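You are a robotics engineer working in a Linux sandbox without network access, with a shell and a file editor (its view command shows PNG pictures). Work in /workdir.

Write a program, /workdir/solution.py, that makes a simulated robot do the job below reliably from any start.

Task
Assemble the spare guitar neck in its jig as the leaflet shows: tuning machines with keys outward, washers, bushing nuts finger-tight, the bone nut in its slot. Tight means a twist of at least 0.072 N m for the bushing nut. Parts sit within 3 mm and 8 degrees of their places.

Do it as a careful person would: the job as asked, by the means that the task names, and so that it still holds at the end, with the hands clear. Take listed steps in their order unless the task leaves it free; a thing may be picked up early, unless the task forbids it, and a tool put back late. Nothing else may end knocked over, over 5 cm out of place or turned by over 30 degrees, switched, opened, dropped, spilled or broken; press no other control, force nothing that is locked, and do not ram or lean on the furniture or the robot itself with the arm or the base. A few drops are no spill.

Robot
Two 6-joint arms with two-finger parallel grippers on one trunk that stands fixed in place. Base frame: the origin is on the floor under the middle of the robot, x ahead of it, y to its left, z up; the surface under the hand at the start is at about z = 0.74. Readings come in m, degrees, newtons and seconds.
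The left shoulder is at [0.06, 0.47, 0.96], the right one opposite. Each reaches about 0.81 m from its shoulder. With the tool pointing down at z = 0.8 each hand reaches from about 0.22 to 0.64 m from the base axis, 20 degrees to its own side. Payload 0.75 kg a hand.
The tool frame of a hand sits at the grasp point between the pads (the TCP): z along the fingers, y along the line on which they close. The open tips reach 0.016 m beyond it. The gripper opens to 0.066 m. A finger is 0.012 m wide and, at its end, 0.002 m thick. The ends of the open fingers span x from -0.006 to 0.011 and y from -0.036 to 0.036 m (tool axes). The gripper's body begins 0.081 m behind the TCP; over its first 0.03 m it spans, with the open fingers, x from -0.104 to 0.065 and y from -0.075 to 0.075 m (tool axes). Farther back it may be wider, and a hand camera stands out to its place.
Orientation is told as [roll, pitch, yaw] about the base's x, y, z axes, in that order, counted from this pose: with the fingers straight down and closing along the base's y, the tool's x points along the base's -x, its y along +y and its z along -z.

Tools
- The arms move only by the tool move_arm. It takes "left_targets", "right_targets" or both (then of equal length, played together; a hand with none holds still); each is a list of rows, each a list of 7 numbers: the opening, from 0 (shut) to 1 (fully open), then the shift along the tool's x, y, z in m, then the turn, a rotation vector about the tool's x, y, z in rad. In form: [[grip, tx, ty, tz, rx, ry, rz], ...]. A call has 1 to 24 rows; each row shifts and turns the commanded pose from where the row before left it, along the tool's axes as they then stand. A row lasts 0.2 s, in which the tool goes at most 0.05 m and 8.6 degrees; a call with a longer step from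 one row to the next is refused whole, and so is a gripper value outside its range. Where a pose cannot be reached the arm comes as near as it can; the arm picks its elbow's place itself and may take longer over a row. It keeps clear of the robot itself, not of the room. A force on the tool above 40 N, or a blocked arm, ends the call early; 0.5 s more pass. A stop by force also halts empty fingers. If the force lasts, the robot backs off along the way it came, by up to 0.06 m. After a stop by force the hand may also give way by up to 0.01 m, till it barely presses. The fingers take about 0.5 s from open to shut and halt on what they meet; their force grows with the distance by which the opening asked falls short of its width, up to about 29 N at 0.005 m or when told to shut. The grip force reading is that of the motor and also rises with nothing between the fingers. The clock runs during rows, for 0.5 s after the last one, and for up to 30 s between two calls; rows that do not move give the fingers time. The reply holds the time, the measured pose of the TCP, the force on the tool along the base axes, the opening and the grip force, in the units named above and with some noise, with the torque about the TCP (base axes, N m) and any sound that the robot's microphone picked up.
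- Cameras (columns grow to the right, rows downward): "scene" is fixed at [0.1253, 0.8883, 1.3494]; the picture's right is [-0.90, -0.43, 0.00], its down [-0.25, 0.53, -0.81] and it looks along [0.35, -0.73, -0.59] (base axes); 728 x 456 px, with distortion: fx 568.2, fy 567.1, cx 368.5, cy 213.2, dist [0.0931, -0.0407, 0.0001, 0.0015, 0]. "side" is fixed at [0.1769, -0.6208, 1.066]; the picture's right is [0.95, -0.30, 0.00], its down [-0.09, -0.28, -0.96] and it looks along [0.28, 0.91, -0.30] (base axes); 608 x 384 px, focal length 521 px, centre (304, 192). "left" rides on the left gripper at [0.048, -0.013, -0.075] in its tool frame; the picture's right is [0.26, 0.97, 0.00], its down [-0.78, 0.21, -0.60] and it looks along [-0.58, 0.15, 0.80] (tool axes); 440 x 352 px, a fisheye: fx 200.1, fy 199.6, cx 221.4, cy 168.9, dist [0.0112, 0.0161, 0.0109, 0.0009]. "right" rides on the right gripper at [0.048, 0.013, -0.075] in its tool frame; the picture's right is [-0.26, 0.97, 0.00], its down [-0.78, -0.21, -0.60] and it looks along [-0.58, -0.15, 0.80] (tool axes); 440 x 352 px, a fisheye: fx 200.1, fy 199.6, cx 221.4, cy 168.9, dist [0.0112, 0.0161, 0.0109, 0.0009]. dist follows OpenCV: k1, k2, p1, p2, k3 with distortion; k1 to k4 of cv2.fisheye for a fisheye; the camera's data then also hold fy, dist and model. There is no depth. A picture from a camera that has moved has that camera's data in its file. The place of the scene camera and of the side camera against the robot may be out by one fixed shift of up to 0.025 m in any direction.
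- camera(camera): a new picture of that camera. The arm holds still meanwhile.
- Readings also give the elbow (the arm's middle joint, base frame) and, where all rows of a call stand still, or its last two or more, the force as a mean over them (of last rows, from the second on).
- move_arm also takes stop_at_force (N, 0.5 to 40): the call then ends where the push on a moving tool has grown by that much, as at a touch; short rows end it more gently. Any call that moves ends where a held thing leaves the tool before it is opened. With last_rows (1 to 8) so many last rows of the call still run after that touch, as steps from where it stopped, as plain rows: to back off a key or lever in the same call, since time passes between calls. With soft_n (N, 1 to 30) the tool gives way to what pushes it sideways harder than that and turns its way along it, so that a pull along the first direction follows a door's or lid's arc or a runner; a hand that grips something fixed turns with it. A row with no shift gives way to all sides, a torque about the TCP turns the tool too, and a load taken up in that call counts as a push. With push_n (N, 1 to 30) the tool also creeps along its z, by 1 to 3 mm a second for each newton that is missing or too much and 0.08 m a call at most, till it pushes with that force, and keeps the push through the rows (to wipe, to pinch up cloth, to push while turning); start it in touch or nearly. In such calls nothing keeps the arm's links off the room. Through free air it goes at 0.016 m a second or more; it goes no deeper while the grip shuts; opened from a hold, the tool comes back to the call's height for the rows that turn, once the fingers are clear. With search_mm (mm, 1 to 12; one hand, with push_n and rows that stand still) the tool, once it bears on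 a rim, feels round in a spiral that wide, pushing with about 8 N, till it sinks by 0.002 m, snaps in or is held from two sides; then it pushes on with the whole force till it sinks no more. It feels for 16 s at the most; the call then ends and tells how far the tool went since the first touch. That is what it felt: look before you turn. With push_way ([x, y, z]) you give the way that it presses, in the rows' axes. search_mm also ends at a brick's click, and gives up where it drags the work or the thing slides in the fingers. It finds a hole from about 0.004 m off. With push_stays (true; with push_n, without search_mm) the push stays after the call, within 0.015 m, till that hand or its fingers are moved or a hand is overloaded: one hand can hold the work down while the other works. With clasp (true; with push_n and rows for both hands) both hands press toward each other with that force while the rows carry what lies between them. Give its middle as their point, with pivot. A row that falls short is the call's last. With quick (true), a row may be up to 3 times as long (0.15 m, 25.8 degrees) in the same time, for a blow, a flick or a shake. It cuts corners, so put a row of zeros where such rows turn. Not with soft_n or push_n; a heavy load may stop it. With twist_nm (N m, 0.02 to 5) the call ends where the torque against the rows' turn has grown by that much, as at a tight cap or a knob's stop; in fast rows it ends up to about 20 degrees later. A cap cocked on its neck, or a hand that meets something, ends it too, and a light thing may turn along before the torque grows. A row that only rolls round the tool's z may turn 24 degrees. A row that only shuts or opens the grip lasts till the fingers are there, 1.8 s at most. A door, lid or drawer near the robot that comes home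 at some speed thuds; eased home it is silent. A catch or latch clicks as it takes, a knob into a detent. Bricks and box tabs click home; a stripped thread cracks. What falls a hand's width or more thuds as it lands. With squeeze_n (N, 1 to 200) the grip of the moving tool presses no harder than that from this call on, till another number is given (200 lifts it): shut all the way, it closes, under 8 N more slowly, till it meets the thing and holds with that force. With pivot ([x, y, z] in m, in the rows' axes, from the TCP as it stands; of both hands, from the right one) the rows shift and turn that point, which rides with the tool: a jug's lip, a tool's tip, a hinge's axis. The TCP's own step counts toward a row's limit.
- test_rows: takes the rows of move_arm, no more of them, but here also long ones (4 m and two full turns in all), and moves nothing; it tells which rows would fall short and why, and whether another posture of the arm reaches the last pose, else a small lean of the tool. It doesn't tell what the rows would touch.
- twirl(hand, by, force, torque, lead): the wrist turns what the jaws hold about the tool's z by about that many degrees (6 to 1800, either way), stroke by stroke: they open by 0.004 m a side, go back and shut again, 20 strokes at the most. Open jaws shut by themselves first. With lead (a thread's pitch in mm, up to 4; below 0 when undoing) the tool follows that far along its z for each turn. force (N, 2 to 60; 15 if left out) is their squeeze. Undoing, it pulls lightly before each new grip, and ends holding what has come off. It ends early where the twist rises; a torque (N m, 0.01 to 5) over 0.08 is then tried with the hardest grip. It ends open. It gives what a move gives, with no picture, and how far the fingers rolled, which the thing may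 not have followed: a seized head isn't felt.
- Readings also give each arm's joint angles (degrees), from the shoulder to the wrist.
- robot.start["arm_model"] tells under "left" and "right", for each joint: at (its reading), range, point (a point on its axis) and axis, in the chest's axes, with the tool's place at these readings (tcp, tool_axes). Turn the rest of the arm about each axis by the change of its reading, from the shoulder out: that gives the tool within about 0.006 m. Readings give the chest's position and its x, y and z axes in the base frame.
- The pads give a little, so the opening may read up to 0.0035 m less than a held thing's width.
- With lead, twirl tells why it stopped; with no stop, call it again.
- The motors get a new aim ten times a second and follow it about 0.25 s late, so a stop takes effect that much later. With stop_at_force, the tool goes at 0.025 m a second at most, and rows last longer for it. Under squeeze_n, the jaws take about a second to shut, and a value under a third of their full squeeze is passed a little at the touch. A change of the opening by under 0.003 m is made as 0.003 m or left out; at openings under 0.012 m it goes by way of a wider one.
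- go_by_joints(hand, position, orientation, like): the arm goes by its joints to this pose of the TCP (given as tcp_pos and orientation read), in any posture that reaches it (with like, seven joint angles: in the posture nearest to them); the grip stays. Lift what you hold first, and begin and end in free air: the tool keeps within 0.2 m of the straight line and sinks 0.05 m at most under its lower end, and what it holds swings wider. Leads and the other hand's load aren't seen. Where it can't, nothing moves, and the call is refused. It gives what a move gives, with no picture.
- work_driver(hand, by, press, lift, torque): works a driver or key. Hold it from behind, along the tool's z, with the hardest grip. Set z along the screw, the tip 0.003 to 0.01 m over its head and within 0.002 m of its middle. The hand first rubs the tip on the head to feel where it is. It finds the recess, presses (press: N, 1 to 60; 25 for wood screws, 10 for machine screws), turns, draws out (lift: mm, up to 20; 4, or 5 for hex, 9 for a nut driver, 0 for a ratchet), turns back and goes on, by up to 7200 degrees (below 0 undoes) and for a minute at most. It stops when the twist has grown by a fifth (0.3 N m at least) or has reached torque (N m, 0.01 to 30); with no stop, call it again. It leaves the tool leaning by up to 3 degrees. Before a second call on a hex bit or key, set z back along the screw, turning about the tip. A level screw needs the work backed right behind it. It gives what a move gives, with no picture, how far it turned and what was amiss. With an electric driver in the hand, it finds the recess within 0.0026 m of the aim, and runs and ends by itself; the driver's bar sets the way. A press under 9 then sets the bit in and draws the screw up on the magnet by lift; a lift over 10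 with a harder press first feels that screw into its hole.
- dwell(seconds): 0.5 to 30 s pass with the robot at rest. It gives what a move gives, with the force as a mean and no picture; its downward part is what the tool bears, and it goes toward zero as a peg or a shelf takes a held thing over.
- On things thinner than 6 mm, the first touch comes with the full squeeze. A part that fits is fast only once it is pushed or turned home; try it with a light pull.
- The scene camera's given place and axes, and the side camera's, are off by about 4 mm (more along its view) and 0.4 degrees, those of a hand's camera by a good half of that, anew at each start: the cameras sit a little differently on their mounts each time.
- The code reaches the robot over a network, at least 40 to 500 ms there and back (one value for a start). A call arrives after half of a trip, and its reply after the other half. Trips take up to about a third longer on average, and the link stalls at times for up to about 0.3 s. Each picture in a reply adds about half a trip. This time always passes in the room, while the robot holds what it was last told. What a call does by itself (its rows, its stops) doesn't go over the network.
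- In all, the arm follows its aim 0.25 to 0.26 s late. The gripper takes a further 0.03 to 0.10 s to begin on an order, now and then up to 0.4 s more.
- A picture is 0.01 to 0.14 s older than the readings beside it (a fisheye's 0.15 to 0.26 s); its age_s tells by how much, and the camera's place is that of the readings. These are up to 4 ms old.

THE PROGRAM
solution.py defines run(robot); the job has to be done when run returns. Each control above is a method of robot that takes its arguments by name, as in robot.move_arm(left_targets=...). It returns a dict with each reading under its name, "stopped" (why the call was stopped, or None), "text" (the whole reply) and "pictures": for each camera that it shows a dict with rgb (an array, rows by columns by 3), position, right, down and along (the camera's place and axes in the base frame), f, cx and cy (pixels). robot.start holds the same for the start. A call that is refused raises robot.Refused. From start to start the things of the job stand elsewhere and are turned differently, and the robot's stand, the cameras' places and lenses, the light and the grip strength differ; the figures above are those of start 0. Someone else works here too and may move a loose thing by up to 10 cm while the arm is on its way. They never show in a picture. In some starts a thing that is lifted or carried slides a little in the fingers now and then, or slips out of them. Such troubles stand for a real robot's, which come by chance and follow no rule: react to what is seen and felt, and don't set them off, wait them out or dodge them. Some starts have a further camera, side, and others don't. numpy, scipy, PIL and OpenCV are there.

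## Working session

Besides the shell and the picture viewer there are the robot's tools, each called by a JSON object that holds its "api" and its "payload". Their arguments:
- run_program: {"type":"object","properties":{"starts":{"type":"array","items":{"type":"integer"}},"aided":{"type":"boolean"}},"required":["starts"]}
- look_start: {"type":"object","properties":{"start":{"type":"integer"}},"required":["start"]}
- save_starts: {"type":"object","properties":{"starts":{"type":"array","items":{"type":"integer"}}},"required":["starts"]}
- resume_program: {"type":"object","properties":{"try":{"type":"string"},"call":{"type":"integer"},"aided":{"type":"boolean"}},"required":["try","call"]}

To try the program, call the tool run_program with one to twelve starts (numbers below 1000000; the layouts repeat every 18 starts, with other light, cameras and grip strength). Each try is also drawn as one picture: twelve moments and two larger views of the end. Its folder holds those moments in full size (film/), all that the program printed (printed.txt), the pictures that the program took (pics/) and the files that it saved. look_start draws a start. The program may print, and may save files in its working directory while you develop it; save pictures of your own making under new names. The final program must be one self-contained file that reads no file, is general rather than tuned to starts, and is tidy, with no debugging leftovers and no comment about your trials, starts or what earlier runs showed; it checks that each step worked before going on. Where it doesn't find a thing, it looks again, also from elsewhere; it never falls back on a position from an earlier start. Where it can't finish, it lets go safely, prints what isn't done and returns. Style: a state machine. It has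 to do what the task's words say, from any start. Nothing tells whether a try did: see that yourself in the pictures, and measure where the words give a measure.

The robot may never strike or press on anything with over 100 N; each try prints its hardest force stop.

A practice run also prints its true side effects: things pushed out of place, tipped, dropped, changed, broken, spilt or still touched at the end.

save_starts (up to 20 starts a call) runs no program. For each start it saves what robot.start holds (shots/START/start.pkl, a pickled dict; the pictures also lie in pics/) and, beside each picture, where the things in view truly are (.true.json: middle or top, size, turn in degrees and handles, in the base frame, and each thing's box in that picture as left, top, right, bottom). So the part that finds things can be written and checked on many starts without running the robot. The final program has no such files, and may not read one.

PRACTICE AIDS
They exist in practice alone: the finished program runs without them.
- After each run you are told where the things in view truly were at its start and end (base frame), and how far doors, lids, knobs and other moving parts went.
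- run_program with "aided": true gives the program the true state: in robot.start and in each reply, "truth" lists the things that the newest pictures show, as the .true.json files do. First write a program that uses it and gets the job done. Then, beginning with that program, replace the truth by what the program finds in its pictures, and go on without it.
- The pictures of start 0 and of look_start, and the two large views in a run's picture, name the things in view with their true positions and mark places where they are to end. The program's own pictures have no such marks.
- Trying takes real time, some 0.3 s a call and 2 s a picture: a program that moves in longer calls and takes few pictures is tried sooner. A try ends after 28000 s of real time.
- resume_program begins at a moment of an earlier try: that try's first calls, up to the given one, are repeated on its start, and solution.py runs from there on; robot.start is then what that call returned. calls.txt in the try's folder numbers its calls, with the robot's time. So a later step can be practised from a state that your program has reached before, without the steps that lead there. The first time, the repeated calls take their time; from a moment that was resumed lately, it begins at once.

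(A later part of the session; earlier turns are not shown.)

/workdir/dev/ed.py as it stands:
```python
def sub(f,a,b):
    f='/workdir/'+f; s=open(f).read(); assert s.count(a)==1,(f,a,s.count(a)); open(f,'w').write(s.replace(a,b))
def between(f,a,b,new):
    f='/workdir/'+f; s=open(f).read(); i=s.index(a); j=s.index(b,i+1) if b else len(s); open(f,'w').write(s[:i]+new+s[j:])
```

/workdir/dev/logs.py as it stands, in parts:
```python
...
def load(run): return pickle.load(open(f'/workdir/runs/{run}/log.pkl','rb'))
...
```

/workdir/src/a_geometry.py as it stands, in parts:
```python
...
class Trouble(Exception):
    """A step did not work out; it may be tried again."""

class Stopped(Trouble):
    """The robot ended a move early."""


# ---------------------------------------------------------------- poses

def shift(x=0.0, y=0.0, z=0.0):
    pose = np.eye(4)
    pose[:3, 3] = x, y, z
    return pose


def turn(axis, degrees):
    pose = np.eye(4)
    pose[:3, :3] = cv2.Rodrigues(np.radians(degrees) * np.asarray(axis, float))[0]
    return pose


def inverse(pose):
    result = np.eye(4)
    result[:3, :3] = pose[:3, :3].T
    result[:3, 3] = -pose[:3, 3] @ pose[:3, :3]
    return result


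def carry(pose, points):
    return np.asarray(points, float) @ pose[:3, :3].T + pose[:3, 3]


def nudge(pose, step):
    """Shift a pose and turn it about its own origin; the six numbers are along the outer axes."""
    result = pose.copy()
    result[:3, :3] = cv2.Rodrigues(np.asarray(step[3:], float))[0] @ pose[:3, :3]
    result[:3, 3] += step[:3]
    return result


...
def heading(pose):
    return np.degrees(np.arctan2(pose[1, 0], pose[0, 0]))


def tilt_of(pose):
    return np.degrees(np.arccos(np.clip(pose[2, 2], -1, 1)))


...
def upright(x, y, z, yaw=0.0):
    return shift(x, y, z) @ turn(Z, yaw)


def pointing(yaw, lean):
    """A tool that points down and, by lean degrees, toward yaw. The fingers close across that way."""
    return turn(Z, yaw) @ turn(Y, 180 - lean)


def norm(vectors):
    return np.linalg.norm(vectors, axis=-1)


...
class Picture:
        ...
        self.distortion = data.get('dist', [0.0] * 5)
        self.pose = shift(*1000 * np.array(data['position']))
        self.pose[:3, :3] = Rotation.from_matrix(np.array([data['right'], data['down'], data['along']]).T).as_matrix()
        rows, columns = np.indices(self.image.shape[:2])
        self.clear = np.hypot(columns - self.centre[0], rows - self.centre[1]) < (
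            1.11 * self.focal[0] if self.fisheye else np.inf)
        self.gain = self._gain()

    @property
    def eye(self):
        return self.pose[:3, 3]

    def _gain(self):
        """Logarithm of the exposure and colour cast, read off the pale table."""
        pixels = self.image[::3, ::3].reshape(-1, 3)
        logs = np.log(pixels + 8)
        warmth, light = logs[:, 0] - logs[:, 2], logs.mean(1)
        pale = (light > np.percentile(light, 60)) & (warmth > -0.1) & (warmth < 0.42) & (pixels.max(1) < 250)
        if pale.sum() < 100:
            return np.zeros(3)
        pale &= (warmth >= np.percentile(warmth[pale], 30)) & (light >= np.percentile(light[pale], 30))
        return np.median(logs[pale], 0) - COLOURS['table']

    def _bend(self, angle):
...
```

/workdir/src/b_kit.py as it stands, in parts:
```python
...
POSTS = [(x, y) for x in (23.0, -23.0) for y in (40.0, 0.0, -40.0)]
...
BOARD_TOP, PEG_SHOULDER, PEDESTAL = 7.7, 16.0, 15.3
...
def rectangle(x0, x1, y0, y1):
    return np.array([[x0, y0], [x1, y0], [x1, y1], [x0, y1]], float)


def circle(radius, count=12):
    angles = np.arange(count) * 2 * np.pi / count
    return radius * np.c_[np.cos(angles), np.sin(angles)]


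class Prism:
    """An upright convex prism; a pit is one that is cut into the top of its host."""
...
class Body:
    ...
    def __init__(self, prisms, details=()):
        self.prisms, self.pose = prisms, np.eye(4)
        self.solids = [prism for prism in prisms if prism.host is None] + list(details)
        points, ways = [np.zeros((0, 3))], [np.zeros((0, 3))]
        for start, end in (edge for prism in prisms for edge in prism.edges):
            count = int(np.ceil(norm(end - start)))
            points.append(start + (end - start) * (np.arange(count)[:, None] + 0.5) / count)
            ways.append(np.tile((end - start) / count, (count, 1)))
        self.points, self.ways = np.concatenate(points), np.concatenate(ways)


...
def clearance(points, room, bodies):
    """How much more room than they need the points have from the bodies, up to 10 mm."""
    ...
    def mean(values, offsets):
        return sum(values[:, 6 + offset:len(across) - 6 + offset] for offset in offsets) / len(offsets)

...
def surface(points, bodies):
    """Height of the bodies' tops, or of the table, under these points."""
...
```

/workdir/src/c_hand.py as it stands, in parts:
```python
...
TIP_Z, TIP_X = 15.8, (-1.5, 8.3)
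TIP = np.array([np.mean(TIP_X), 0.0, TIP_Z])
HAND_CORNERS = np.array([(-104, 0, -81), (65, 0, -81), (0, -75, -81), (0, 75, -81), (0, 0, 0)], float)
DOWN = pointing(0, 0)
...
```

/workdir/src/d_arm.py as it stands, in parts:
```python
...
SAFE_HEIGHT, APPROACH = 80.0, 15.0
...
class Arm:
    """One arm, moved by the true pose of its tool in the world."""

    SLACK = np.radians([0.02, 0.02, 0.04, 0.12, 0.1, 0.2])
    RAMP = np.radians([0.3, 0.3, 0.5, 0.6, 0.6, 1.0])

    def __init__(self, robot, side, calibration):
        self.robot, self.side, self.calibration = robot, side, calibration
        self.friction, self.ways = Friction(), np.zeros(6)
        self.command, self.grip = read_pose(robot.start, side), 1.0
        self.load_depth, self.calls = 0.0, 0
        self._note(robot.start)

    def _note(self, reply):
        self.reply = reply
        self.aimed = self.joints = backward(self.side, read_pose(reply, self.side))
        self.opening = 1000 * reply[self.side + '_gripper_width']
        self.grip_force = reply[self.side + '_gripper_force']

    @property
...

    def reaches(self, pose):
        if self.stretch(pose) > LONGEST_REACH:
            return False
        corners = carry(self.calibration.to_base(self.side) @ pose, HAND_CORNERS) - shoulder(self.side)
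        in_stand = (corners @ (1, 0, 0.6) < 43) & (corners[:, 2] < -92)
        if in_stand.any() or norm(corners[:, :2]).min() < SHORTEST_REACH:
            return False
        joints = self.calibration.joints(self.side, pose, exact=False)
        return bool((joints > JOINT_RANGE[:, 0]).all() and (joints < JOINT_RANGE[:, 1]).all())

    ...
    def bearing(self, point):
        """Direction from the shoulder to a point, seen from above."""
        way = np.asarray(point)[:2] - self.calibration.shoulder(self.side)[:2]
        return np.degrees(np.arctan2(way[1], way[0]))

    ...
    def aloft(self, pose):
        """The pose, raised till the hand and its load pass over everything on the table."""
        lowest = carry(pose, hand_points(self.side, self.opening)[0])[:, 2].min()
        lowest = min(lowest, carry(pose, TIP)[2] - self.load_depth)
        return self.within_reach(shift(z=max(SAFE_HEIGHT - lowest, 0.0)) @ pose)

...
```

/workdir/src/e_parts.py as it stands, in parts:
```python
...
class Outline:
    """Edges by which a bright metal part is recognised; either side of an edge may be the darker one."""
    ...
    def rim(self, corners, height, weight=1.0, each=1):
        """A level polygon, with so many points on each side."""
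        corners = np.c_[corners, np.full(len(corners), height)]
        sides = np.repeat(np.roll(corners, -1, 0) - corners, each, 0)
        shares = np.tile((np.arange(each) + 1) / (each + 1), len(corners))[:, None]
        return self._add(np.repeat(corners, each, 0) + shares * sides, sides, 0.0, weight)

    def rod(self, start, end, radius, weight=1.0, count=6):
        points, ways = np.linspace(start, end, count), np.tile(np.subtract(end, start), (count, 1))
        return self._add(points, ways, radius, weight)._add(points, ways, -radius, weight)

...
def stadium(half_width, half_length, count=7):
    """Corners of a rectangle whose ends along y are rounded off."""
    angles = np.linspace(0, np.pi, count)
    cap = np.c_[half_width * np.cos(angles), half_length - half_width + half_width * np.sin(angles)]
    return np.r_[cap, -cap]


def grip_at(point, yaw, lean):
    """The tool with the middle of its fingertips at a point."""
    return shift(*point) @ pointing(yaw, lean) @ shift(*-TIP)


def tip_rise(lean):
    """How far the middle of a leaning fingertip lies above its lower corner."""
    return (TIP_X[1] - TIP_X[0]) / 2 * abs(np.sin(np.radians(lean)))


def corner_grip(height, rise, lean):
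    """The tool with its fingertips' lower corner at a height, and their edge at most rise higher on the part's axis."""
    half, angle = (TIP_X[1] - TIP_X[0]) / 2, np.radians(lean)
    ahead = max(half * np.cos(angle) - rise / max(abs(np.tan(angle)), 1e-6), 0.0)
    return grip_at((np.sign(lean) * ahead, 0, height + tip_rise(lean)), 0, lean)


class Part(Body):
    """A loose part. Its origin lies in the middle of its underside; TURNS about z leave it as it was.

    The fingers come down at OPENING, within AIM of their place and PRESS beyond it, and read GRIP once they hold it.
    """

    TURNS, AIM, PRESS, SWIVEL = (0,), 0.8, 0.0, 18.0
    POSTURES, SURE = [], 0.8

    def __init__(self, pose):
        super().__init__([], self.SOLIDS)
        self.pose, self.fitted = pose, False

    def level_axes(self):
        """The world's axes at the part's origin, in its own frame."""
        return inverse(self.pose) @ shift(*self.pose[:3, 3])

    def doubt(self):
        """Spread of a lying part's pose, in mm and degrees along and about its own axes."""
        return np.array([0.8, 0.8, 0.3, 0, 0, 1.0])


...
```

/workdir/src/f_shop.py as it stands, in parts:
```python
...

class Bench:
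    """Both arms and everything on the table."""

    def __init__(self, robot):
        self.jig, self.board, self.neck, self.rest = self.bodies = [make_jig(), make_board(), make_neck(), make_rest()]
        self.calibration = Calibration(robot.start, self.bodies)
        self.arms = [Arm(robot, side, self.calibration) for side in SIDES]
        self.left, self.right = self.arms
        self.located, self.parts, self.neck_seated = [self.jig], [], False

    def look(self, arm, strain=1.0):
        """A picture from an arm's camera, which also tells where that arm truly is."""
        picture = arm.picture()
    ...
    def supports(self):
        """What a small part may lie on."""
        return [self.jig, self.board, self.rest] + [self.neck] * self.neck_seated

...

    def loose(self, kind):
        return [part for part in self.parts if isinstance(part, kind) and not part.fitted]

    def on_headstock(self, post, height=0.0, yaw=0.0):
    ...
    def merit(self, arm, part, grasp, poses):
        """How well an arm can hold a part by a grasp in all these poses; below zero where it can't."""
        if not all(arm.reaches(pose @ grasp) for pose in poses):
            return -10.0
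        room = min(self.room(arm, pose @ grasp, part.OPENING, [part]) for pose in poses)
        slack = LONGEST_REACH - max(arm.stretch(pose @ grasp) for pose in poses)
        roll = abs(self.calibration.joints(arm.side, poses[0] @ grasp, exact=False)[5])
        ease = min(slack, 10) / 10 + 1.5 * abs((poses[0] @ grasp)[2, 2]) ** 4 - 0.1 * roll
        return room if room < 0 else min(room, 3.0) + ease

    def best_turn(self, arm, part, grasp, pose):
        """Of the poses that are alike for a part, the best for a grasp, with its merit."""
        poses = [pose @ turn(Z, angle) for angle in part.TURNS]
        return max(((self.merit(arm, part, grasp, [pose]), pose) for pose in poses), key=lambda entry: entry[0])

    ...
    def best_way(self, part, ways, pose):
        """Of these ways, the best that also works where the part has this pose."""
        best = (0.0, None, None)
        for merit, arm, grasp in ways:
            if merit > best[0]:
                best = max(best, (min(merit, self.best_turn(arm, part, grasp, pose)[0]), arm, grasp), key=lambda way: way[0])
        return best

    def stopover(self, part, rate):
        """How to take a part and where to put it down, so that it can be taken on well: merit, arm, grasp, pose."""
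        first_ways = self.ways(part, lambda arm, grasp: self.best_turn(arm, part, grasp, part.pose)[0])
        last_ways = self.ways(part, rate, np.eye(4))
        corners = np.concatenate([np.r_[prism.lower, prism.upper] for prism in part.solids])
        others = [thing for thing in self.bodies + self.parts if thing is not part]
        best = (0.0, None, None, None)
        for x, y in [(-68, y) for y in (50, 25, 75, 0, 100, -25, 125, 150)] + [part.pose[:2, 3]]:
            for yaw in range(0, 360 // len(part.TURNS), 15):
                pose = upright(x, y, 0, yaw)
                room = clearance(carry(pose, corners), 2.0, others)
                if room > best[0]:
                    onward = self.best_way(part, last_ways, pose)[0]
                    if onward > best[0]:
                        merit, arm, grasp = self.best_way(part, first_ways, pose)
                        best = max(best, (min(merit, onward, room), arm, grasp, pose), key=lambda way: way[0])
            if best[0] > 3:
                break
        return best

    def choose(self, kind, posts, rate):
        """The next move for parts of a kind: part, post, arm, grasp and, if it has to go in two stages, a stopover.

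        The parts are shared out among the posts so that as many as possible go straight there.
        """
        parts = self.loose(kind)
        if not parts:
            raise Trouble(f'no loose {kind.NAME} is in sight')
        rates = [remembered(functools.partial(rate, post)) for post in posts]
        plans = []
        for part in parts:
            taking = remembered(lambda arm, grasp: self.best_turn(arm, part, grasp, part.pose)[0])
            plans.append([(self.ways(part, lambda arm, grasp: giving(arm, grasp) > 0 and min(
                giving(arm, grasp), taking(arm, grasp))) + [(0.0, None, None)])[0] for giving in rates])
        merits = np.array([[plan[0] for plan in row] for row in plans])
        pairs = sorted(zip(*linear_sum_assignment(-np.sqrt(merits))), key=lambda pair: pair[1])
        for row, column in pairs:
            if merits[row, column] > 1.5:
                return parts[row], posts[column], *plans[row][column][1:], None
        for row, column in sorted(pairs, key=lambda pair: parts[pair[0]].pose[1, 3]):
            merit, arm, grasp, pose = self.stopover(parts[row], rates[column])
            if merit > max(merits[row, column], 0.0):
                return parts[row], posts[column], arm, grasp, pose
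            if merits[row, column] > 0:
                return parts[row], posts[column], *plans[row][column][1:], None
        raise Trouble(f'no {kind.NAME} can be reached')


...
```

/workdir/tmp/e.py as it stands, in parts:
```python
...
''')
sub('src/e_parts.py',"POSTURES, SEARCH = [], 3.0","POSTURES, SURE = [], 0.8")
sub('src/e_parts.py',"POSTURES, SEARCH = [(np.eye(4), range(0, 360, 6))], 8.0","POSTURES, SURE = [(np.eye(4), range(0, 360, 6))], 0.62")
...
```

```bash
cd /workdir; cat build.py exp/hooks.py exp/s1.py dev/logs.py dev/data.py dev/ed.py dev/mont.py; cat tmp/f.py tmp/g.py
```

```text
import sys,glob
parts=[open(f).read() for f in sorted(glob.glob('/workdir/src/*.py'))]
out='/workdir/solution.py'
args=sys.argv[1:]
open('/workdir/dev/sol.py','w').write(''.join(parts)+'\n\ndef debug(*a): pass\n')
if args!=['lib']:
    if args and args!=['final']: parts+=['\n\n'+open('/workdir/exp/hooks.py').read()]+['\n\n'+open(a).read() for a in args if a!='dev']
    open(out,'w').write(''.join(parts)); compile(''.join(parts),out,'exec')
# ---- development hooks (not part of the final program)
import pickle, traceback
LOG=[]; TAG=['']
np.set_printoptions(precision=2,suppress=True,linewidth=200)
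def _slim(r): return {k:v for k,v in r.items() if k not in('text','pictures','arm_model')}
class Spy:
    def __init__(s,robot): s._r=robot; s.start=robot.start; s.Refused=robot.Refused; s.n=0; s.origin=None; s.clock=0; s.truth=robot.start.get('truth'); LOG.append(dict(kind='start',reply={k:v for k,v in robot.start.items() if k!='text'}))
    def __getattr__(s,name):
        f=getattr(s._r,name)
        def call(**kw):
            r=f(**kw); s.n+=1; s.clock=r.get('clock',s.clock); s.truth=r.get('truth') or s.truth
            e=dict(kind=name,n=s.n,args=kw,reply=_slim(r),tag=TAG[0],clock=s.clock)
            if name=='camera': e['data']=r['pictures'][kw['camera']]
            elif r.get('stopped') or set(kw)&{'push_n','search_mm','twist_nm'} or name not in('move_arm','go_by_joints') or 'sound' in r.get('text',''): e['text']=r.get('text')
            LOG.append(e); return r
        return call
_pic=Arm.picture
def _picture(self):
    p=_pic(self); LOG[-1].update(side=self.side,joints=self.joints,opening=self.opening,live=p); return p
Arm.picture=_picture
_send=Arm.send
def _send2(self,rows,**kw):
    try: _send(self,rows,**kw)
    finally: LOG[-1].update(side=self.side,command=self.command,joints=self.joints,ways=self.ways.copy(),pose=self.pose)
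Arm.send=_send2
_anchor=Arm.anchor
def _anchor2(self,c):
    _anchor(self,c); LOG[-1].update(side=self.side,command=self.command,joints=self.joints,ways=self.ways.copy(),pose=self.pose)
Arm.anchor=_anchor2
def save_log():
    for e in LOG:
        if 'live' in e:
            p=e.pop('live'); e['pose']=p.pose; e['clear']=np.packbits(p.clear)
    pickle.dump(LOG,open('log.pkl','wb'))
def note(**kw): LOG.append(dict(kind='note',tag=TAG[0],**kw))
_real_run=globals().get('run')
def run(robot):
    try: (globals().get('experiment') or _real_run)(Spy(robot))
    except BaseException as e: print('CRASH',repr(e),[(f.name,f.lineno) for f in traceback.extract_tb(e.__traceback__)])
    finally: save_log()

import sys as _sys, types as _types, io as _io
def _register():
    m=_types.ModuleType('sol'); m.__dict__.update(globals()); _sys.modules['sol']=m
    for v in list(globals().values()):
        if isinstance(v,type) and v.__module__ in(__name__,'builtins') and v.__name__ in globals() and v not in(int,float,str):
            try: v.__module__='sol'
            except TypeError: pass
def checkpoint(robot,state,name=''):
    _register()
    class P(pickle.Pickler):
        def persistent_id(s,o): return 'robot' if o is robot else None
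    with open('state_%d.pkl'%robot.n,'wb') as f: P(f).dump((state,robot.n,robot.origin))
    print('== checkpoint',name,'call',robot.n,'t=%.0f'%robot.clock)
def restore(robot,path):
    _register()
    class U(pickle.Unpickler):
        def persistent_load(s,p): return robot
    state,robot.n,robot.origin=U(open(path,'rb')).load(); return state
def true_things(robot,name):
    if robot.origin is None:
        t=[t for t in robot.start['truth'] if t['name']=='guitar neck'][0]
        robot.origin=np.round((np.array(t['centre'])*1000-[633,215,0])/50)*50+[517.1,-25.25,0]; robot.origin[2]=740
    return [dict(t,pose=upright(*(np.array(t['centre'])*1000-robot.origin),t['yaw'])) for t in robot.truth if t['name']==name]
def debug(*a):
    t=' '.join(str(np.round(x,1) if isinstance(x,(np.ndarray,float)) and a[0]!='sight' else x) for x in a)
    n=next((e['n'] for e in LOG[::-1] if 'n' in e),0)
    with open('debug.txt','a') as f: f.write('%d %s\n'%(n,t))
def experiment(robot):
    b=Bench(robot); TAG[0]='jig'; locate_jig(b,robot); TAG[0]='orient'
    P=orient(b,b.right)+orient(b,b.left); TAG[0]='survey'
    P+=look_over(b,lattice((-160,-55,55),(-140,-10,120,260,400,540)))
    locate_bodies(b,P)
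    b.seen={}
    for e in LOG:
        for t in e.get('reply',{}).get('truth') or []: b.seen[(t['name'],tuple(t['centre']))]=t
    checkpoint(robot,b,'survey')
import pickle,sys,numpy as np,cv2
sys.path.insert(0,'/workdir/dev')
from sol import *
from mont import mont
np.set_printoptions(precision=2,suppress=True,linewidth=200)
def load(run): return pickle.load(open(f'/workdir/runs/{run}/log.pkl','rb'))
def pics(log,tag=None):
    out=[]
    for e in log:
        if e['kind']=='camera' and 'pose' in e and (tag is None or e['tag'].startswith(tag)):
            p=Picture(e['data']); p.pose=e['pose']; p.clear=np.unpackbits(e['clear'])[:p.clear.size].reshape(p.clear.shape)>0
            p.e=e; p.tag=e['tag']; p.side=e['side']; out.append(p)
    return out
def bgr(p): return np.ascontiguousarray(p.image[...,::-1].astype(np.uint8))
def crop(p,point,half=40,scale=6,marks=(),color=(0,0,255)):
    c=p.project(np.array(point,float)); M=np.array([[scale,0,scale*(half-c[0])],[0,scale,scale*(half-c[1])]])
    im=cv2.warpAffine(bgr(p),M,(int(2*half*scale),)*2,flags=cv2.INTER_CUBIC)
    for poly in marks:
        q=(p.project(np.array(poly,float))-c+half)*scale
        cv2.polylines(im,[np.rint(q*16).astype(np.int32)],False,color,1,cv2.LINE_AA,4)
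    return im
def ortho(p,x0,x1,y0,y1,z,res=0.5):
    g=np.stack(np.meshgrid(np.arange(x0,x1,res),np.arange(y0,y1,res),[z],indexing='ij'),-1)[:,:,0]
    return np.clip(p.read(p.project(g))[...,::-1],0,255).astype(np.uint8).copy()
def true_world(log):
    """function that takes a truth entry to its pose in the world"""
    t=[t for t in log[0]['reply']['truth'] if t['name']=='guitar neck'][0]
    o=np.array(t['centre'])*1000-[115.9,240.25,35]; o[2]=740
    return lambda t: upright(*(np.array(t['centre'])*1000-o),t['yaw'])
def patch(p,T,x0,x1,y0,y1,z,res=0.2):
    g=np.stack(np.meshgrid(np.arange(x0,x1,res),np.arange(y0,y1,res),[z],indexing='ij'),-1)[:,:,0]
    return np.clip(p.read(p.project(carry(T,g)))[...,::-1],0,255).astype(np.uint8).copy()
import sol as _sol
def state(path):
    class U(pickle.Unpickler):
        def persistent_load(s,p): return None
    return U(open('/workdir/runs/'+path,'rb')).load()[0]
def overlay(p,outline,pose,half=50,scale=4,centre=(0,0,0)):
    pts,ways,w=outline.seen_from(carry(inverse(pose),p.eye))
    return crop(p,carry(pose,centre),half,scale,[carry(pose,[a-.5*b,a+.5*b]) for a,b in zip(pts,ways)])
from logs import *
import glob,os
RUNS=[os.path.basename(d) for d in sorted(glob.glob('/workdir/runs/048_*')+glob.glob('/workdir/runs/049_*'))]
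def truths(log):
    W=true_world(log); out={}
    for e in log:
        for t in e.get('reply',{}).get('truth') or []: out[(t['name'],tuple(t['centre']))]=dict(t,pose=W(t))
    return list(out.values())
def dataset(run):
    log=load(run); b=state(run+'/'+os.path.basename(glob.glob(f'/workdir/runs/{run}/state_*')[0]))
    b.neck_seated=False
    P=[p for p in pics(log) if p.e['opening']>40]
    for p in P: p.joints,p.opening=p.e['joints'],p.e['opening']
    return b,P,truths(log)
def sub(f,a,b):
    f='/workdir/'+f; s=open(f).read(); assert s.count(a)==1,(f,a,s.count(a)); open(f,'w').write(s.replace(a,b))
def between(f,a,b,new):
    f='/workdir/'+f; s=open(f).read(); i=s.index(a); j=s.index(b,i+1) if b else len(s); open(f,'w').write(s[:i]+new+s[j:])
import sys,cv2,numpy as np
def mont(ims,cols,scale=2,out='/workdir/tmp/v.png',labels=None):
    ims=[cv2.imread(i) if isinstance(i,str) else i for i in ims]
    ims=[cv2.resize(i,None,fx=scale,fy=scale,interpolation=cv2.INTER_CUBIC) if scale!=1 else i.copy() for i in ims]
    ims=[cv2.cvtColor(i,cv2.COLOR_GRAY2BGR) if i.ndim==2 else i for i in ims]
    h=max(i.shape[0] for i in ims); w=max(i.shape[1] for i in ims)
    rows=(len(ims)+cols-1)//cols
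    M=np.zeros((rows*h,cols*w,3),np.uint8)
    for k,i in enumerate(ims):
        if labels: cv2.putText(i,str(labels[k]),(3,14),0,0.5,(0,255,255),1)
        M[k//cols*h:k//cols*h+i.shape[0],k%cols*w:k%cols*w+i.shape[1]]=i
    cv2.imwrite(out,M)
if __name__=='__main__':
    fs=sys.argv[3:]
    mont(fs,int(sys.argv[1]),float(sys.argv[2]),labels=[f.split('/')[-1] for f in fs])
from data import *
import time,multiprocessing as mp
cv2.setNumThreads(1)
CUE={'tuning machine':[(31,0,9.1),(31,5,9.1),(31,-5,9.1)],'bone nut':[(-14,0,9.3),(0,0,9.3),(14,0,9.3)],'washer':[(*q,1.8) for q in circle(6.2,8)]}
def cue(p,V):
    pts=carry(p.pose,CUE[p.NAME]) if p.NAME in CUE else carry(p.pose,[(0,0,6)])+6*Z
    return np.mean([v.balance(v.read(v.project(pts))).mean(0) for v in V],0)-COLOURS['table']
def job(r):
    b,P,T=dataset(r); t0=time.time()
    spots=list(cluttered_tiles(b,P,WORK_AREA)); out=[]
    for s in spots:
        V=views_of(b,P,s.mean(0)+8*Z)
        if V: out+=[(p.score,p.NAME,p.pose,cue(p,V)) for k in KINDS for p in recognise(V,k,s)]
    print(r,len(spots),len(out),round(time.time()-t0),flush=True)
    pickle.dump((out,T),open(f'tmp/det_{r}.pkl','wb'))
if __name__=='__main__':
    with mp.Pool(2) as p: p.map(job,sys.argv[1:] or RUNS,1)
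from data import *
K={k.NAME:k for k in KINDS}; N={'bone nut':1}
MID={'tuning machine':(14.2,0,20),'bone nut':(0,0,4.6),'washer':(0,0,.9),'bushing nut':(0,0,6)}
C={n:([],[]) for n in K}
for r in RUNS:
    out,T=pickle.load(open(f'tmp/det_{r}.pkl','rb')); b=state(r+'/'+os.path.basename(glob.glob(f'/workdir/runs/{r}/state_*')[0]))
    keep=[]; line={n:[] for n in K}
    for sc,n,pose,v in sorted(out,key=lambda o:-o[0]-2*(o[1]=='tuning machine' and o[0]>.7)):
        if sc<.62: continue
        p=K[n](pose); pts=carry(pose,p.OUTLINE.points)
        if any(norm((carry(pose,MID[n])-carry(k.pose,MID[k.NAME]))[:2])<8 for k in keep): continue
        c=clearance(pts,0,keep+[b.jig,b.board,b.rest,b.neck])
        if c<-.8: continue
        keep.append(p); m=carry(pose,MID[n])
        d=min([(norm(t['pose'][:3,3]-m),t['tilt']) for t in T if t['name']==n]+[(99,0)])
        good=d[0]<2.5 and abs(d[1]-tilt_of(pose))<10
        C[n][0 if good or n=='bushing nut' and sc>.86 else 1].append(np.r_[v.mean(),v[0]-v[2]])
        if len(line[n])<N.get(n,6)+1: line[n].append('%.2f'%sc+('^' if tilt_of(pose)>90 else '/' if tilt_of(pose)>9 else '')+('' if good or n=='bushing nut' and sc>1.05 else '(%d,%d,%d)'%tuple(m)))
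    print(r[4:],*['| '+n[:2]+' '+' '.join(v[-3:] if n!='bushing nut' else v[-4:])+' #%d'%len(v) for n,v in line.items()])
for n,(a,c) in C.items(): print(n,'true',np.percentile(a,[0,10,50,90,100],0).T.ravel(),'\n     false',np.percentile(c,[0,10,50,90,100],0).T.ravel() if c else '')
```

View /workdir/start0/pics/000_scene.png

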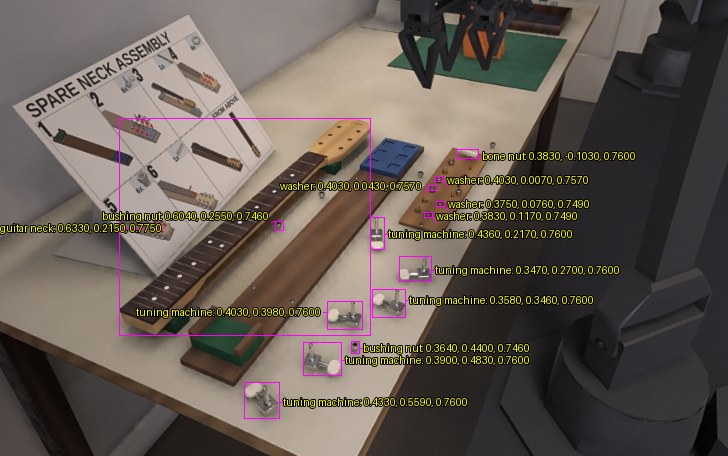

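```bash
cd /workdir; dev/py tmp/g.py; ls runs | tail -15
```

```text
start11 | tu 1.00 0.98 0.94 #6 | bo 1.24 0.78(35,557,54) #2 | wa 1.93 1.70 1.21/(33,568,15) #7 | bu 1.23 0.99^(-107,201,5) 0.98^ 0.83^(29,92,15) #7
start23 | tu 1.05 1.00 0.96 #6 | bo 1.22 0.71(-122,-77,19) #2 | wa 1.66 1.59 1.23/(112,101,11) #7 | bu 1.69 1.62 1.38 1.34 #5
start3 | tu 1.07 1.00 0.95 #6 | bo 1.26 0.71(-122,-77,19) #2 | wa 1.46 1.06/ 0.73(-33,90,10) #7 | bu 1.32 1.31 1.25 0.79^(29,91,15) #7
start7 | tu 0.99 0.93 0.89 #6 | bo 1.27 0.77(-123,-77,19) #2 | wa 1.65 1.28/(33,568,15) 1.17/ #7 | bu 1.27 1.19 0.68^(-35,89,16) 0.66^(29,91,15) #7
start116 | tu 0.92 0.82 0.81 #6 | bo 1.19 0.90(90,507,12) #2 | wa 1.56 1.54 1.24/(34,568,15) #7 | bu 1.32 1.29 1.24 0.75^(-36,91,16) #7
start154 | tu 1.05 1.04 0.99 #6 | bo 1.26 0.83(90,506,12) #2 | wa 1.84 1.64 1.00/(33,567,15) #7 | bu 1.30 1.25 1.22 0.67(29,92,15) #7
start174 | tu 0.90 0.88 0.86(-169,574,20) #6 | bo 1.21 0.74(86,110,12) #2 | wa 1.44 1.42/(34,569,15) 1.00/ #7 | bu 1.36 1.18^ 1.07 0.75(29,91,15) #7
start193 | tu 1.03 0.97 0.88 #6 | bo 1.22 0.83(31,512,54) #2 | wa 1.78 1.30/(33,569,15) 1.23/(110,97,11) #7 | bu 1.16 1.15^ 0.88^ 0.71^(-36,91,15) #7
start212 | tu 1.06 1.05 0.88 #6 | bo 1.25(-23,504,22) 1.21 #2 | wa 1.46 1.09/ 0.67(-33,90,10) #7 | bu 1.38 1.18^ 1.05 0.69(29,92,15) #6
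start231 | tu 1.09 1.05 0.98 #6 | bo 1.24 0.76(35,556,54) #2 | wa 1.66 1.38/(34,569,15) 1.14/ #7 | bu 1.30 1.26 1.24 0.72(29,92,15) #7
start269 | tu 0.96 0.83 0.77 #6 | bo 1.18 0.67(-115,-52,19) #2 | wa 1.16/ 0.82/ 0.76/(75,65,5) #7 | bu 1.37 1.33 1.21 0.77^(29,91,16) #7
start56 | tu 0.98 0.94 0.91 #6 | bo 1.29 0.86(91,107,12) #2 | wa 1.63 1.61 1.32/(111,101,11) #7 | bu 1.30 1.25 1.22 0.77(29,91,15) #7
start76 | tu 0.95 0.94 0.91 #6 | bo 1.28 0.88(31,511,54) #2 | wa 1.25/(33,568,15) 1.11/ 1.03/ #7 | bu 1.64 1.24 1.24 1.21^ #6
start96 | tu 1.09 0.92 0.91 #6 | bo 1.23 0.67(-32,512,54) #2 | wa 1.63 1.24/(33,567,15) 1.19/ #7 | bu 1.08 1.08 0.87(88,249,6) 0.72^(29,92,15) #7
tuning machine true [-0.41 -0.02  0.15  0.23  0.32 -0.13 -0.08 -0.04 -0.01  0.02] 
     false [ 0.06  0.06  0.06  0.06  0.06 -0.04 -0.04 -0.04 -0.04 -0.04]
bone nut true [-0.    0.01  0.09  0.14  0.19 -0.16 -0.13 -0.04 -0.03 -0.02] 
     false [-2.16 -1.26 -0.66 -0.19 -0.1  -0.18 -0.08  0.15  0.42  0.54]
washer true [-0.73 -0.49  0.07  0.21  0.4  -0.21 -0.13 -0.08  0.03  0.19] 
     false [-1.48 -1.31 -0.69  0.12  0.19 -0.1  -0.04  0.13  0.4   0.54]
bushing nut true [-2.46 -2.11 -1.54 -1.23 -0.74 -0.06  0.06  0.17  0.32  0.56] 
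     false [-1.15 -0.54 -0.41 -0.23 -0.16 -0.13 -0.13 -0.09 -0.02  0.04]
047_start0
048_start11
048_start23
048_start3
048_start7
049_start116
049_start154
049_start174
049_start193
049_start212
049_start231
049_start269
049_start56
049_start76
049_start96
```

```bash
cd /workdir; cp -r src tmp/src_0300; cat > tmp/edit1.py <<'EOF'
from ed import *
# ---- geometry
sub('src/a_geometry.py','''class Stopped(Trouble):
    """The robot ended a move early."""
''','''class Stopped(Trouble):
    """The robot ended a move early."""


class Missing(Trouble):
    """No part of the kind that comes next is known."""
''')
sub('src/b_kit.py','''        points, ways = [np.zeros((0, 3))], [np.zeros((0, 3))]
''','''        self.corners = np.concatenate([np.r_[prism.lower, prism.upper] for prism in self.solids])
        points, ways = [np.zeros((0, 3))], [np.zeros((0, 3))]
''')
sub('src/c_hand.py','''TIP = np.array([np.mean(TIP_X), 0.0, TIP_Z])
''','''TIP, TIP_CORNERS = np.array([np.mean(TIP_X), 0.0, TIP_Z]), [(x, 0.0, TIP_Z) for x in TIP_X]
''')
# ---- arm
sub('src/d_arm.py','''    """One arm, moved by the true pose of its tool in the world."""
''','''    """One arm, moved by the true pose of its tool in the world.

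    While it has a load, held is that load's pose in the hand and width what the fingers read when they took it.
    """
''')
sub('src/d_arm.py','''        self.load_depth, self.calls = 0.0, 0
''','''        self.load, self.held, self.width, self.calls = None, np.eye(4), 0.0, 0
''')
sub('src/d_arm.py','''        self.grip_force = reply[self.side + '_gripper_force']
''','')
sub('src/d_arm.py','''    def reaches(self, pose):''','''    @property
    def load_pose(self):
        return self.pose @ self.held

    def holds(self):
        return self.load is not None and abs(self.opening - self.width) < 2.5

    def reaches(self, pose):''')
sub('src/d_arm.py','''        lowest = min(lowest, carry(pose, TIP)[2] - self.load_depth)
''','''        if self.load is not None:
            lowest = min(lowest, carry(pose @ self.held, self.load.corners)[:, 2].min())
''')
# ---- parts
between('src/e_parts.py','class Part(Body):',None,'''def laid(rotation, centre, height):
    """A posture: a part so turned, with its centre at a height over the origin."""
    return shift(z=height) @ rotation @ shift(*-np.array(centre))


class Part(Body):
    """A small part. Its origin lies in the middle of its underside; TURNS about z leave it as it was.

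    It is sought in POSTURES, on the parts board also in those ON_BOARD, and later also in those it may have FALLEN
    into; each comes with the yaws to try. It counts as seen where its OUTLINE scores SURE and its swatch lies within
    SHADES of the table's brightness.

    The fingers come down at OPENING, within AIM of their place and PRESS beyond it, and read GRIP once they hold it.
    A part that lies astray is pinched at its HANDLE instead, where they read HANDLE_GRIP.
    """

    COUNT, TURNS, AIM, PRESS, SWIVEL, SURE = 6, (0,), 0.8, 0.0, 18.0, 0.8
    POSTURES, ON_BOARD, FALLEN = [(np.eye(4), range(1))], [], []

    def __init__(self, pose):
        super().__init__([], self.SOLIDS)
        self.pose, self.score, self.post, self.done = pose, 0.0, None, False

    @property
    def centre(self):
        return carry(self.pose, self.CENTRE)

    def level_axes(self):
        """The world's axes at the part's centre, in its own frame."""
        return inverse(self.pose) @ shift(*self.centre)

    def doubt(self):
        """Spread of a lying part's pose, in mm and degrees along and about the world's axes."""
        return np.array([0.8, 0.8, 0.3, 0, 0, 1.0])

    def turns(self, pose):
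        return self.TURNS

    def swatch(self):
        return carry(self.pose, self.SWATCH)

    def settled(self, pose):
        """The pose into which the part falls when it is let go in this one, just over the table."""
        postures = [posture @ turn(Z, angle) for posture, _ in self.POSTURES + self.FALLEN for angle in self.TURNS]
        posture = max(postures, key=lambda posture: posture[2, :3] @ pose[2, :3])
        return upright(*carry(pose, self.CENTRE)[:2], 0, heading(pose @ inverse(posture))) @ posture


def astray(pose):
    return tilt_of(pose) > 55


class Machine(Part):
    """A tuning machine; its key points along x."""

    NAME, GRIP, OPENING, AIM = 'tuning machine', (16.5, 21.0), 30.0, 1.2
    CENTRE, HANDLE, HANDLE_GRIP = (0, 0, 5.4), (0, 0, 26), (2.5, 8.5)
    SOLIDS = [Prism(rectangle(-10, 10, -10, 10), 0, 11), Prism(circle(4, 8), 11, 41.5),
              Prism(rectangle(10, 24, -2.5, 2.5), 4, 10), Prism(stadium(7.8, 11.3, 4) + (31, 0), 4, 10)]
    HOUSING, KEY = rectangle(-9.25, 9.25, -9.25, 9.25), stadium(7.2, 11, 9) + (31.1, 0)
    OUTLINE = (Outline(Prism(HOUSING, 0, 10.8), Prism(KEY, 5, 9.1), Prism(circle(2.4), 10.8, 41.5))
               .rim(HOUSING, 10.8, each=6).rim(KEY, 9.1).rim(KEY, 5)
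               .rod((12, 0, 7.4), (21, 0, 7.4), 1.85, 0.6, 4).rod((0, 0, 19), (0, 0, 37), 2.5, 0.6))
    SURE, SWATCH, SHADES = 0.66, [(31, y, 8) for y in (-5, 0, 5)], (-0.8, 1)
    POSTURES = [(np.eye(4), range(0, 360, 6))]

    def grasps(self, pose):
        return [grip_at((0, 0, 5.4 + tip_rise(lean)), yaw, lean) for yaw in (0, 180) for lean in range(-32, 33, 4)]


class Washer(Part):
    NAME, GRIP, OPENING, PRESS = 'washer', (12.5, 16.5), 21.0, 2.0
    THICKNESS, CENTRE, TURNS = 1.8, (0, 0, 0.9), range(0, 360, 24)
    SOLIDS = [Prism(circle(8.2), 0, THICKNESS)]
    OUTLINE = Outline().rim(circle(7.9, 24), THICKNESS).rim(circle(4.6, 16), THICKNESS)
    SWATCH, SHADES = np.c_[circle(6.2, 8), np.full(8, THICKNESS)], (-0.95, 1)
    ON_BOARD = [(shift(z=PEG_SHOULDER - BOARD_TOP), range(1)), (laid(turn(Y, 35), CENTRE, 5.3), range(0, 360, 30))]

    def doubt(self):
        return np.array([0.8, 0.8, 0.6, 3, 3, 3] if tilt_of(self.pose) > 10 else [0.8, 0.8, 0, 0, 0, 0])

    def turns(self, pose):
        """A leaning washer, which slopes down along its x, is taken only by its level diameter."""
        return (0,) if tilt_of(pose) > 10 else self.TURNS

    def grasps(self, pose):
        """Only upright fingers, set down on the surface, catch the rim of a washer that lies flat."""
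        on_peg = abs(pose[2, 3] - PEG_SHOULDER) < 2
        leans = range(12, 45, 4) if tilt_of(pose) > 10 else range(0, 29 if on_peg else 1, 4)
        return [corner_grip(0.0, 0.6, lean) for lean in leans]


class Nut(Part):
    """A bushing nut, standing on its stem; two flats of its head face along y."""

    NAME, GRIP, OPENING = 'bushing nut', (9.0, 11.6), 18.0
    WIDTH, HEIGHT, STEM, TURNS = 10.4, 12.0, 7.0, range(0, 360, 60)
    CENTRE = HANDLE = (0, 0, 9.75)
    HANDLE_GRIP = (9.0, 12.6)
    SOLIDS = [Prism(circle(6.5, 6), 0, HEIGHT)]
    OUTLINE = (Outline(Prism(circle(5.95, 6), 7.5, HEIGHT), Prism(circle(3.85, 14), 0, 7.5))
               .rim(circle(5.95, 6), HEIGHT, each=4).rim(circle(3.05, 14), HEIGHT, 2).rim(circle(6.2, 6), 7.5, 0.3, each=4)
               .rim(circle(3.9, 14), 0, 0.7).rim(circle(3.05, 14), 0).rod((0, 0, 1), (0, 0, 6), 3.9, 0.5, 4))
    ON_POST = Outline(Prism(circle(2.5), 0, 22)).rim(circle(5.95, 6), HEIGHT, each=4).rim(circle(3.05, 14), HEIGHT)
    SHADES = (-4, -0.55)
    POSTURES = [(np.eye(4), range(0, 60, 15)), (laid(turn(X, 180), CENTRE, 2.25), range(0, 60, 15))]
    FALLEN = [(laid(turn(Y, 90) @ turn(Z, 90), CENTRE, WIDTH / 2), range(0, 360, 15))]

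    def doubt(self):
        return np.array([0.8, 0.8, 0, 0, 0, 5.0])

    def swatch(self):
        """The mouth of its bore, if that faces up."""
        mouths = carry(self.pose, [(0, 0, 0), (0, 0, self.HEIGHT)])
        return mouths[mouths[:, 2] > mouths[:, 2].min() + 9]

    def grasps(self, pose):
        return [corner_grip(self.STEM + 0.6, 1.0, lean) for lean in range(0, 41, 4)]


class Bone(Part):
    """The bone nut; it is longest along x."""

    NAME, COUNT, OPENING, SWIVEL, HEIGHT = 'bone nut', 1, 52.0, 0.0, 9.3
    GRIP = HANDLE_GRIP = (38.0, 44.0)
    CENTRE = HANDLE = (0, 0, HEIGHT / 2)
    SOLIDS = [Prism(rectangle(-21, 21, -2.5, 2.5), 0, HEIGHT)]
    OUTLINE = Outline(*SOLIDS).rim(SOLIDS[0].outline, HEIGHT, each=8).rim(SOLIDS[0].outline, 0, 0.5, each=8)
    SWATCH, SHADES = [(x, 0, 8) for x in (-14, 0, 14)], (-0.4, 1)
    POSTURES, ON_BOARD = [], [(shift(z=PEDESTAL - BOARD_TOP), range(0, 180, 6))]
    FALLEN = [(np.eye(4), range(0, 180, 6))]

    def grasps(self, pose):
        """By its ends, above what goes into the slot."""
        return [turn(Z, yaw) @ corner_grip(5.0, 0.8, lean) for yaw in (90, -90) for lean in range(0, 41, 4)]


KINDS = (Machine, Bone, Washer, Nut)
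''')
# ---- bench
sub('src/f_shop.py','''class Bench:
    """Both arms and everything on the table."""
''','''STOPOVERS = [(-68, y) for y in (50, 25, 75, 0, 100, -25, 125, 150)]
SPARE_PLACES = list(itertools.product((-70, -100, -130, -160), range(-220, 541, 40)))
BACK_LEAN, TIPPING = -36, 84


class Bench:
    """Both arms and everything on the table."""
''')
sub('src/f_shop.py','''        self.located, self.parts, self.neck_seated = [self.jig], [], False
''','''        self.located, self.parts, self.neck_seated = [self.jig], [], False
        self.lost, self.phantoms = [], []
        self.random, self.whim = np.random.default_rng(0), 0.0
''')
sub('src/f_shop.py','''    def loose(self, kind):
        return [part for part in self.parts if isinstance(part, kind) and not part.fitted]
''','''    def known(self, kind):
        return [part for part in self.parts if isinstance(part, kind)]

    def missing(self, kind):
        return kind.COUNT - len(self.known(kind))

    def loose(self, kind):
        return [part for part in self.known(kind) if part.post is None]

    def open_posts(self, kind):
        return [post for post in POSTS if all(part.post != post for part in self.known(kind))]

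    def lose(self, part):
        """Give up what was known of a part, but for the place near which it is to be sought."""
        self.parts.remove(part)
        self.lost.append(part)
''')
sub('src/f_shop.py','''        """How well an arm can hold a part by a grasp in all these poses; below zero where it can't."""
''','''        """How well an arm can hold a part by a grasp in all these poses; below zero where it can't.

        After a trouble the bench's whim blurs the merits, so that the same way is not tried over and over.
        """
''')
sub('src/f_shop.py','''else min(room, 3.0) + ease
''','''else (min(room, 3.0) + ease) * (1 - self.whim * self.random.random())
''')
sub('src/f_shop.py','for angle in part.TURNS]','for angle in part.turns(pose)]')
between('src/f_shop.py','    def stopover(','    def choose(','''    def free_room(self, part, pose):
        """Clearance of a part in a pose from everything else."""
        others = [thing for thing in self.bodies + self.parts if thing is not part]
        return clearance(carry(pose, part.corners), 2.0, others)

    def stopover(self, part, rate):
        """How to take a part and where to put it down, so that it can be taken on well: merit, arm, grasp, pose."""
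        first_ways = self.ways(part, lambda arm, grasp: self.best_turn(arm, part, grasp, part.pose)[0])
        last_ways = self.ways(part, rate, np.eye(4))
        best = (0.0, None, None, None)
        for x, y in STOPOVERS + [part.pose[:2, 3]]:
            for yaw in range(0, 360 // len(part.TURNS), 15):
                pose = upright(x, y, 0, yaw)
                room = self.free_room(part, pose)
                if room > best[0]:
                    onward = self.best_way(part, last_ways, pose)[0]
                    if onward > best[0]:
                        merit, arm, grasp = self.best_way(part, first_ways, pose)
                        best = max(best, (min(merit, onward, room), arm, grasp, pose), key=lambda way: way[0])
            if best[0] > 3:
                break
        merit, arm, grasp, pose = best
        return merit, arm, grasp, self.best_turn(arm, part, grasp, pose)[1] if merit else None

    def resting_poses(self, arm, part, grasp, lean):
        """Poses on the bare table in which an arm can set a part down with its tool at a lean, the nearest first."""
        for place in sorted(SPARE_PLACES, key=lambda place: norm(place - part.pose[:2, 3])):
            for yaw in sorted(range(-180, 180, 15), key=abs):
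                tool = pointing(arm.bearing(place) + yaw, lean)
                pose = tool @ inverse(grasp)
                lowest = np.r_[carry(pose, part.corners), carry(tool, TIP_CORNERS)][:, 2].min()
                pose = shift(*place - carry(pose, part.CENTRE)[:2], -lowest) @ pose
                if (arm.reaches(shift(z=SAFE_HEIGHT) @ pose @ grasp) and self.free_room(part, pose) > 8
                        and self.merit(arm, part, grasp, [pose]) > 3.5 * (1 - self.whim)):
                    yield pose

    def pinches(self, part, pose, lean, sides=(0,)):
        """Ways to pinch a part that lies astray, with the tool facing where the part's axis points, or aside from that."""
        inverted = tilt_of(pose) > 160
        yaws = heading(pose) + np.array(part.TURNS) if inverted else [np.degrees(np.arctan2(pose[1, 2], pose[0, 2]))]
        ways = []
        for yaw in np.add.outer(yaws, sides).ravel():
            point = carry(pose, part.HANDLE) + 2.5 * pointing(yaw, lean)[:3, 2]
            point[2] = max(point[2], surface(point, self.supports()) + 0.4 + tip_rise(lean))
            grasp = inverse(pose) @ grip_at(point, yaw, lean)
            ways += [(self.merit(arm, part, grasp, [pose, shift(z=40) @ pose]), arm, grasp, lean) for arm in self.arms]
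        return [way for way in ways if way[0] > 0]

    def righting(self, part):
        """The next move for a part that lies astray: arm, grasp and the pose in which to set it down.

        The hand takes it leaning back and sets it down leaning forward, which tips it by nearly a quarter turn.
        Where the hand can't lean back, it first takes the part as it lies to a place where it can.
        """
        carrying = [way for lean in range(-16, 45, 4) for way in self.pinches(part, part.pose, lean, (0, 180))]
        for ways, angle in ((self.pinches(part, part.pose, BACK_LEAN), TIPPING), (carrying, 0)):
            for _, arm, grasp, lean in sorted(ways, key=lambda way: -way[0])[:4]:
                for pose in self.resting_poses(arm, part, grasp, lean + angle):
                    then = part.settled(pose)
                    if not astray(then) or all(any(way[0] > 2 for way in self.pinches(part, turned, BACK_LEAN))
                                               for turned in (nudge(then, [0, 0, 0, 0, 0, yaw]) for yaw in (-0.1, 0.1))):
                        return arm, grasp, pose
        raise Trouble(f'a {part.NAME} lies astray and out of reach')

''')
sub('src/f_shop.py','''    def choose(self, kind, posts, rate):
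        """The next move for parts of a kind: part,''','''    def choose(self, parts, posts, rate):
        """The next move for parts of one kind: part,''')
sub('src/f_shop.py','''        parts = self.loose(kind)
        if not parts:
            raise Trouble(f'no loose {kind.NAME} is in sight')
''','')
sub('src/f_shop.py','''no {kind.NAME} can be reached''','''no {parts[0].NAME} can be reached''')
EOF
dev/py tmp/edit1.py; git -C /workdir status 2>/dev/null | head -1; grep -h "sight\|in hand" runs/04[2-7]*/debug.txt | head -40
```

```text
387 sight bushing nut [-0.2 -0.8 -0.  -0.   0.  -4.5] 1.16
389 sight bushing nut [-0.9  0.3 -0.  -0.   0.  -1.1] 1.04
391 sight bushing nut [-0.2 -0.3 -0.  -0.   0.  -1.9] 1.05
393 sight bushing nut [-0.3  0.3 -0.  -0.   0.  -1.8] 1.15
402 in hand [0.3 0.  0.4 0.  0.  0. ] 86 135
404 in hand [-0.1 -0.  -0.2  0.   0.   0. ] 98 143
519 sight bushing nut [-0.3  0.4 -0.  -0.   0.  -1.8] 1.08
521 sight bushing nut [ 0.1  0.1 -0.  -0.   0.   0. ] 1.09
528 in hand [-1.   0.   0.  -0.   5.1 -0. ] 123 123
530 in hand [ 0.9  0.1 -0.   0.  -4.8 -0. ] 119 119
643 sight bushing nut [-0.   0.2 -0.  -0.   0.  -4.4] 1.09
645 sight bushing nut [-0.3  0.4 -0.  -0.   0.  -1.5] 1.28
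660 in hand [ 1.  -0.1  0.9  0.   0.   0. ] 87 108
662 in hand [-1.8 -0.  -0.3  0.   7.9  0. ] 114 114
774 sight bone nut [-1.1  0.4 -0.2  0.  -0.  -0.6] 1.3
776 sight bone nut [ 0.   0.  -0.1 -0.   0.   0.4] 1.22
789 in hand [  3.2   1.5   3.5  20.  -31.5   0. ] 84 84
791 in hand [ 0.  -0.  -0.2 -0.  -0.  -0. ] 157 188
810 in hand [-0.2  0.4  0.  -0.  -0.  -0. ] 156 184
830 in hand [-0.   0.1 -0.  -0.  -0.  -0. ] 154 184
850 in hand [-0.  0. -0.  0. -0. -0.] 154 188
870 in hand [-0.  0.  0. -0. -0. -0.] 145 186
774 sight bone nut [-1.1  0.4 -0.2  0.  -0.  -0.6] 1.3
776 sight bone nut [ 0.1 -0.   0.1 -0.  -0.   0.2] 1.27
789 in hand [-0.3 -0.5  0.6 -0.  -0.  -0. ] 64 68
791 in hand [-0.2 -0.1  0.1 -0.   0.  -0. ] 54 65
805 in hand [-0.4  0.1 -0.1 -0.  -0.  -0. ] 80 84
820 in hand [-0.  0. -0.  0.  0.  0.] 78 78
829 in hand [-0.2 -0.   0.  -0.   0.   0. ] 79 86
844 in hand [ 0.1  0.7  0.1  5.3 -0.  -0. ] 89 89
774 sight bone nut [-1.   0.4 -0.1 -0.   0.  -0.6] 1.26
776 sight bone nut [ 0.   0.3  0.1 -0.  -0.   0.3] 1.22
789 in hand [-0.2  4.5  2.9 40.5  0.  -0. ] 71 71
791 in hand [ 0.1 -0.  -0.1  0.  -0.  -0. ] 132 141
815 in hand [ 0.1  0.   0.1  0.   0.  -0. ] 124 134
839 in hand [ 0.1 -0.1 -2.6  0.   0.   0. ] 151 151
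863 in hand [ 0.2 -0.  -0.2  0.  -0.   0. ] 150 162
887 in hand [ 0.2  0.1  2.9 -0.  -0.   0. ] 158 146
774 sight bone nut [-0.5  0.4 -0.1 -0.   0.  -0.5] 1.31
776 sight bone nut [-0.2  0.2  0.  -0.  -0.  -0.1] 1.25
```

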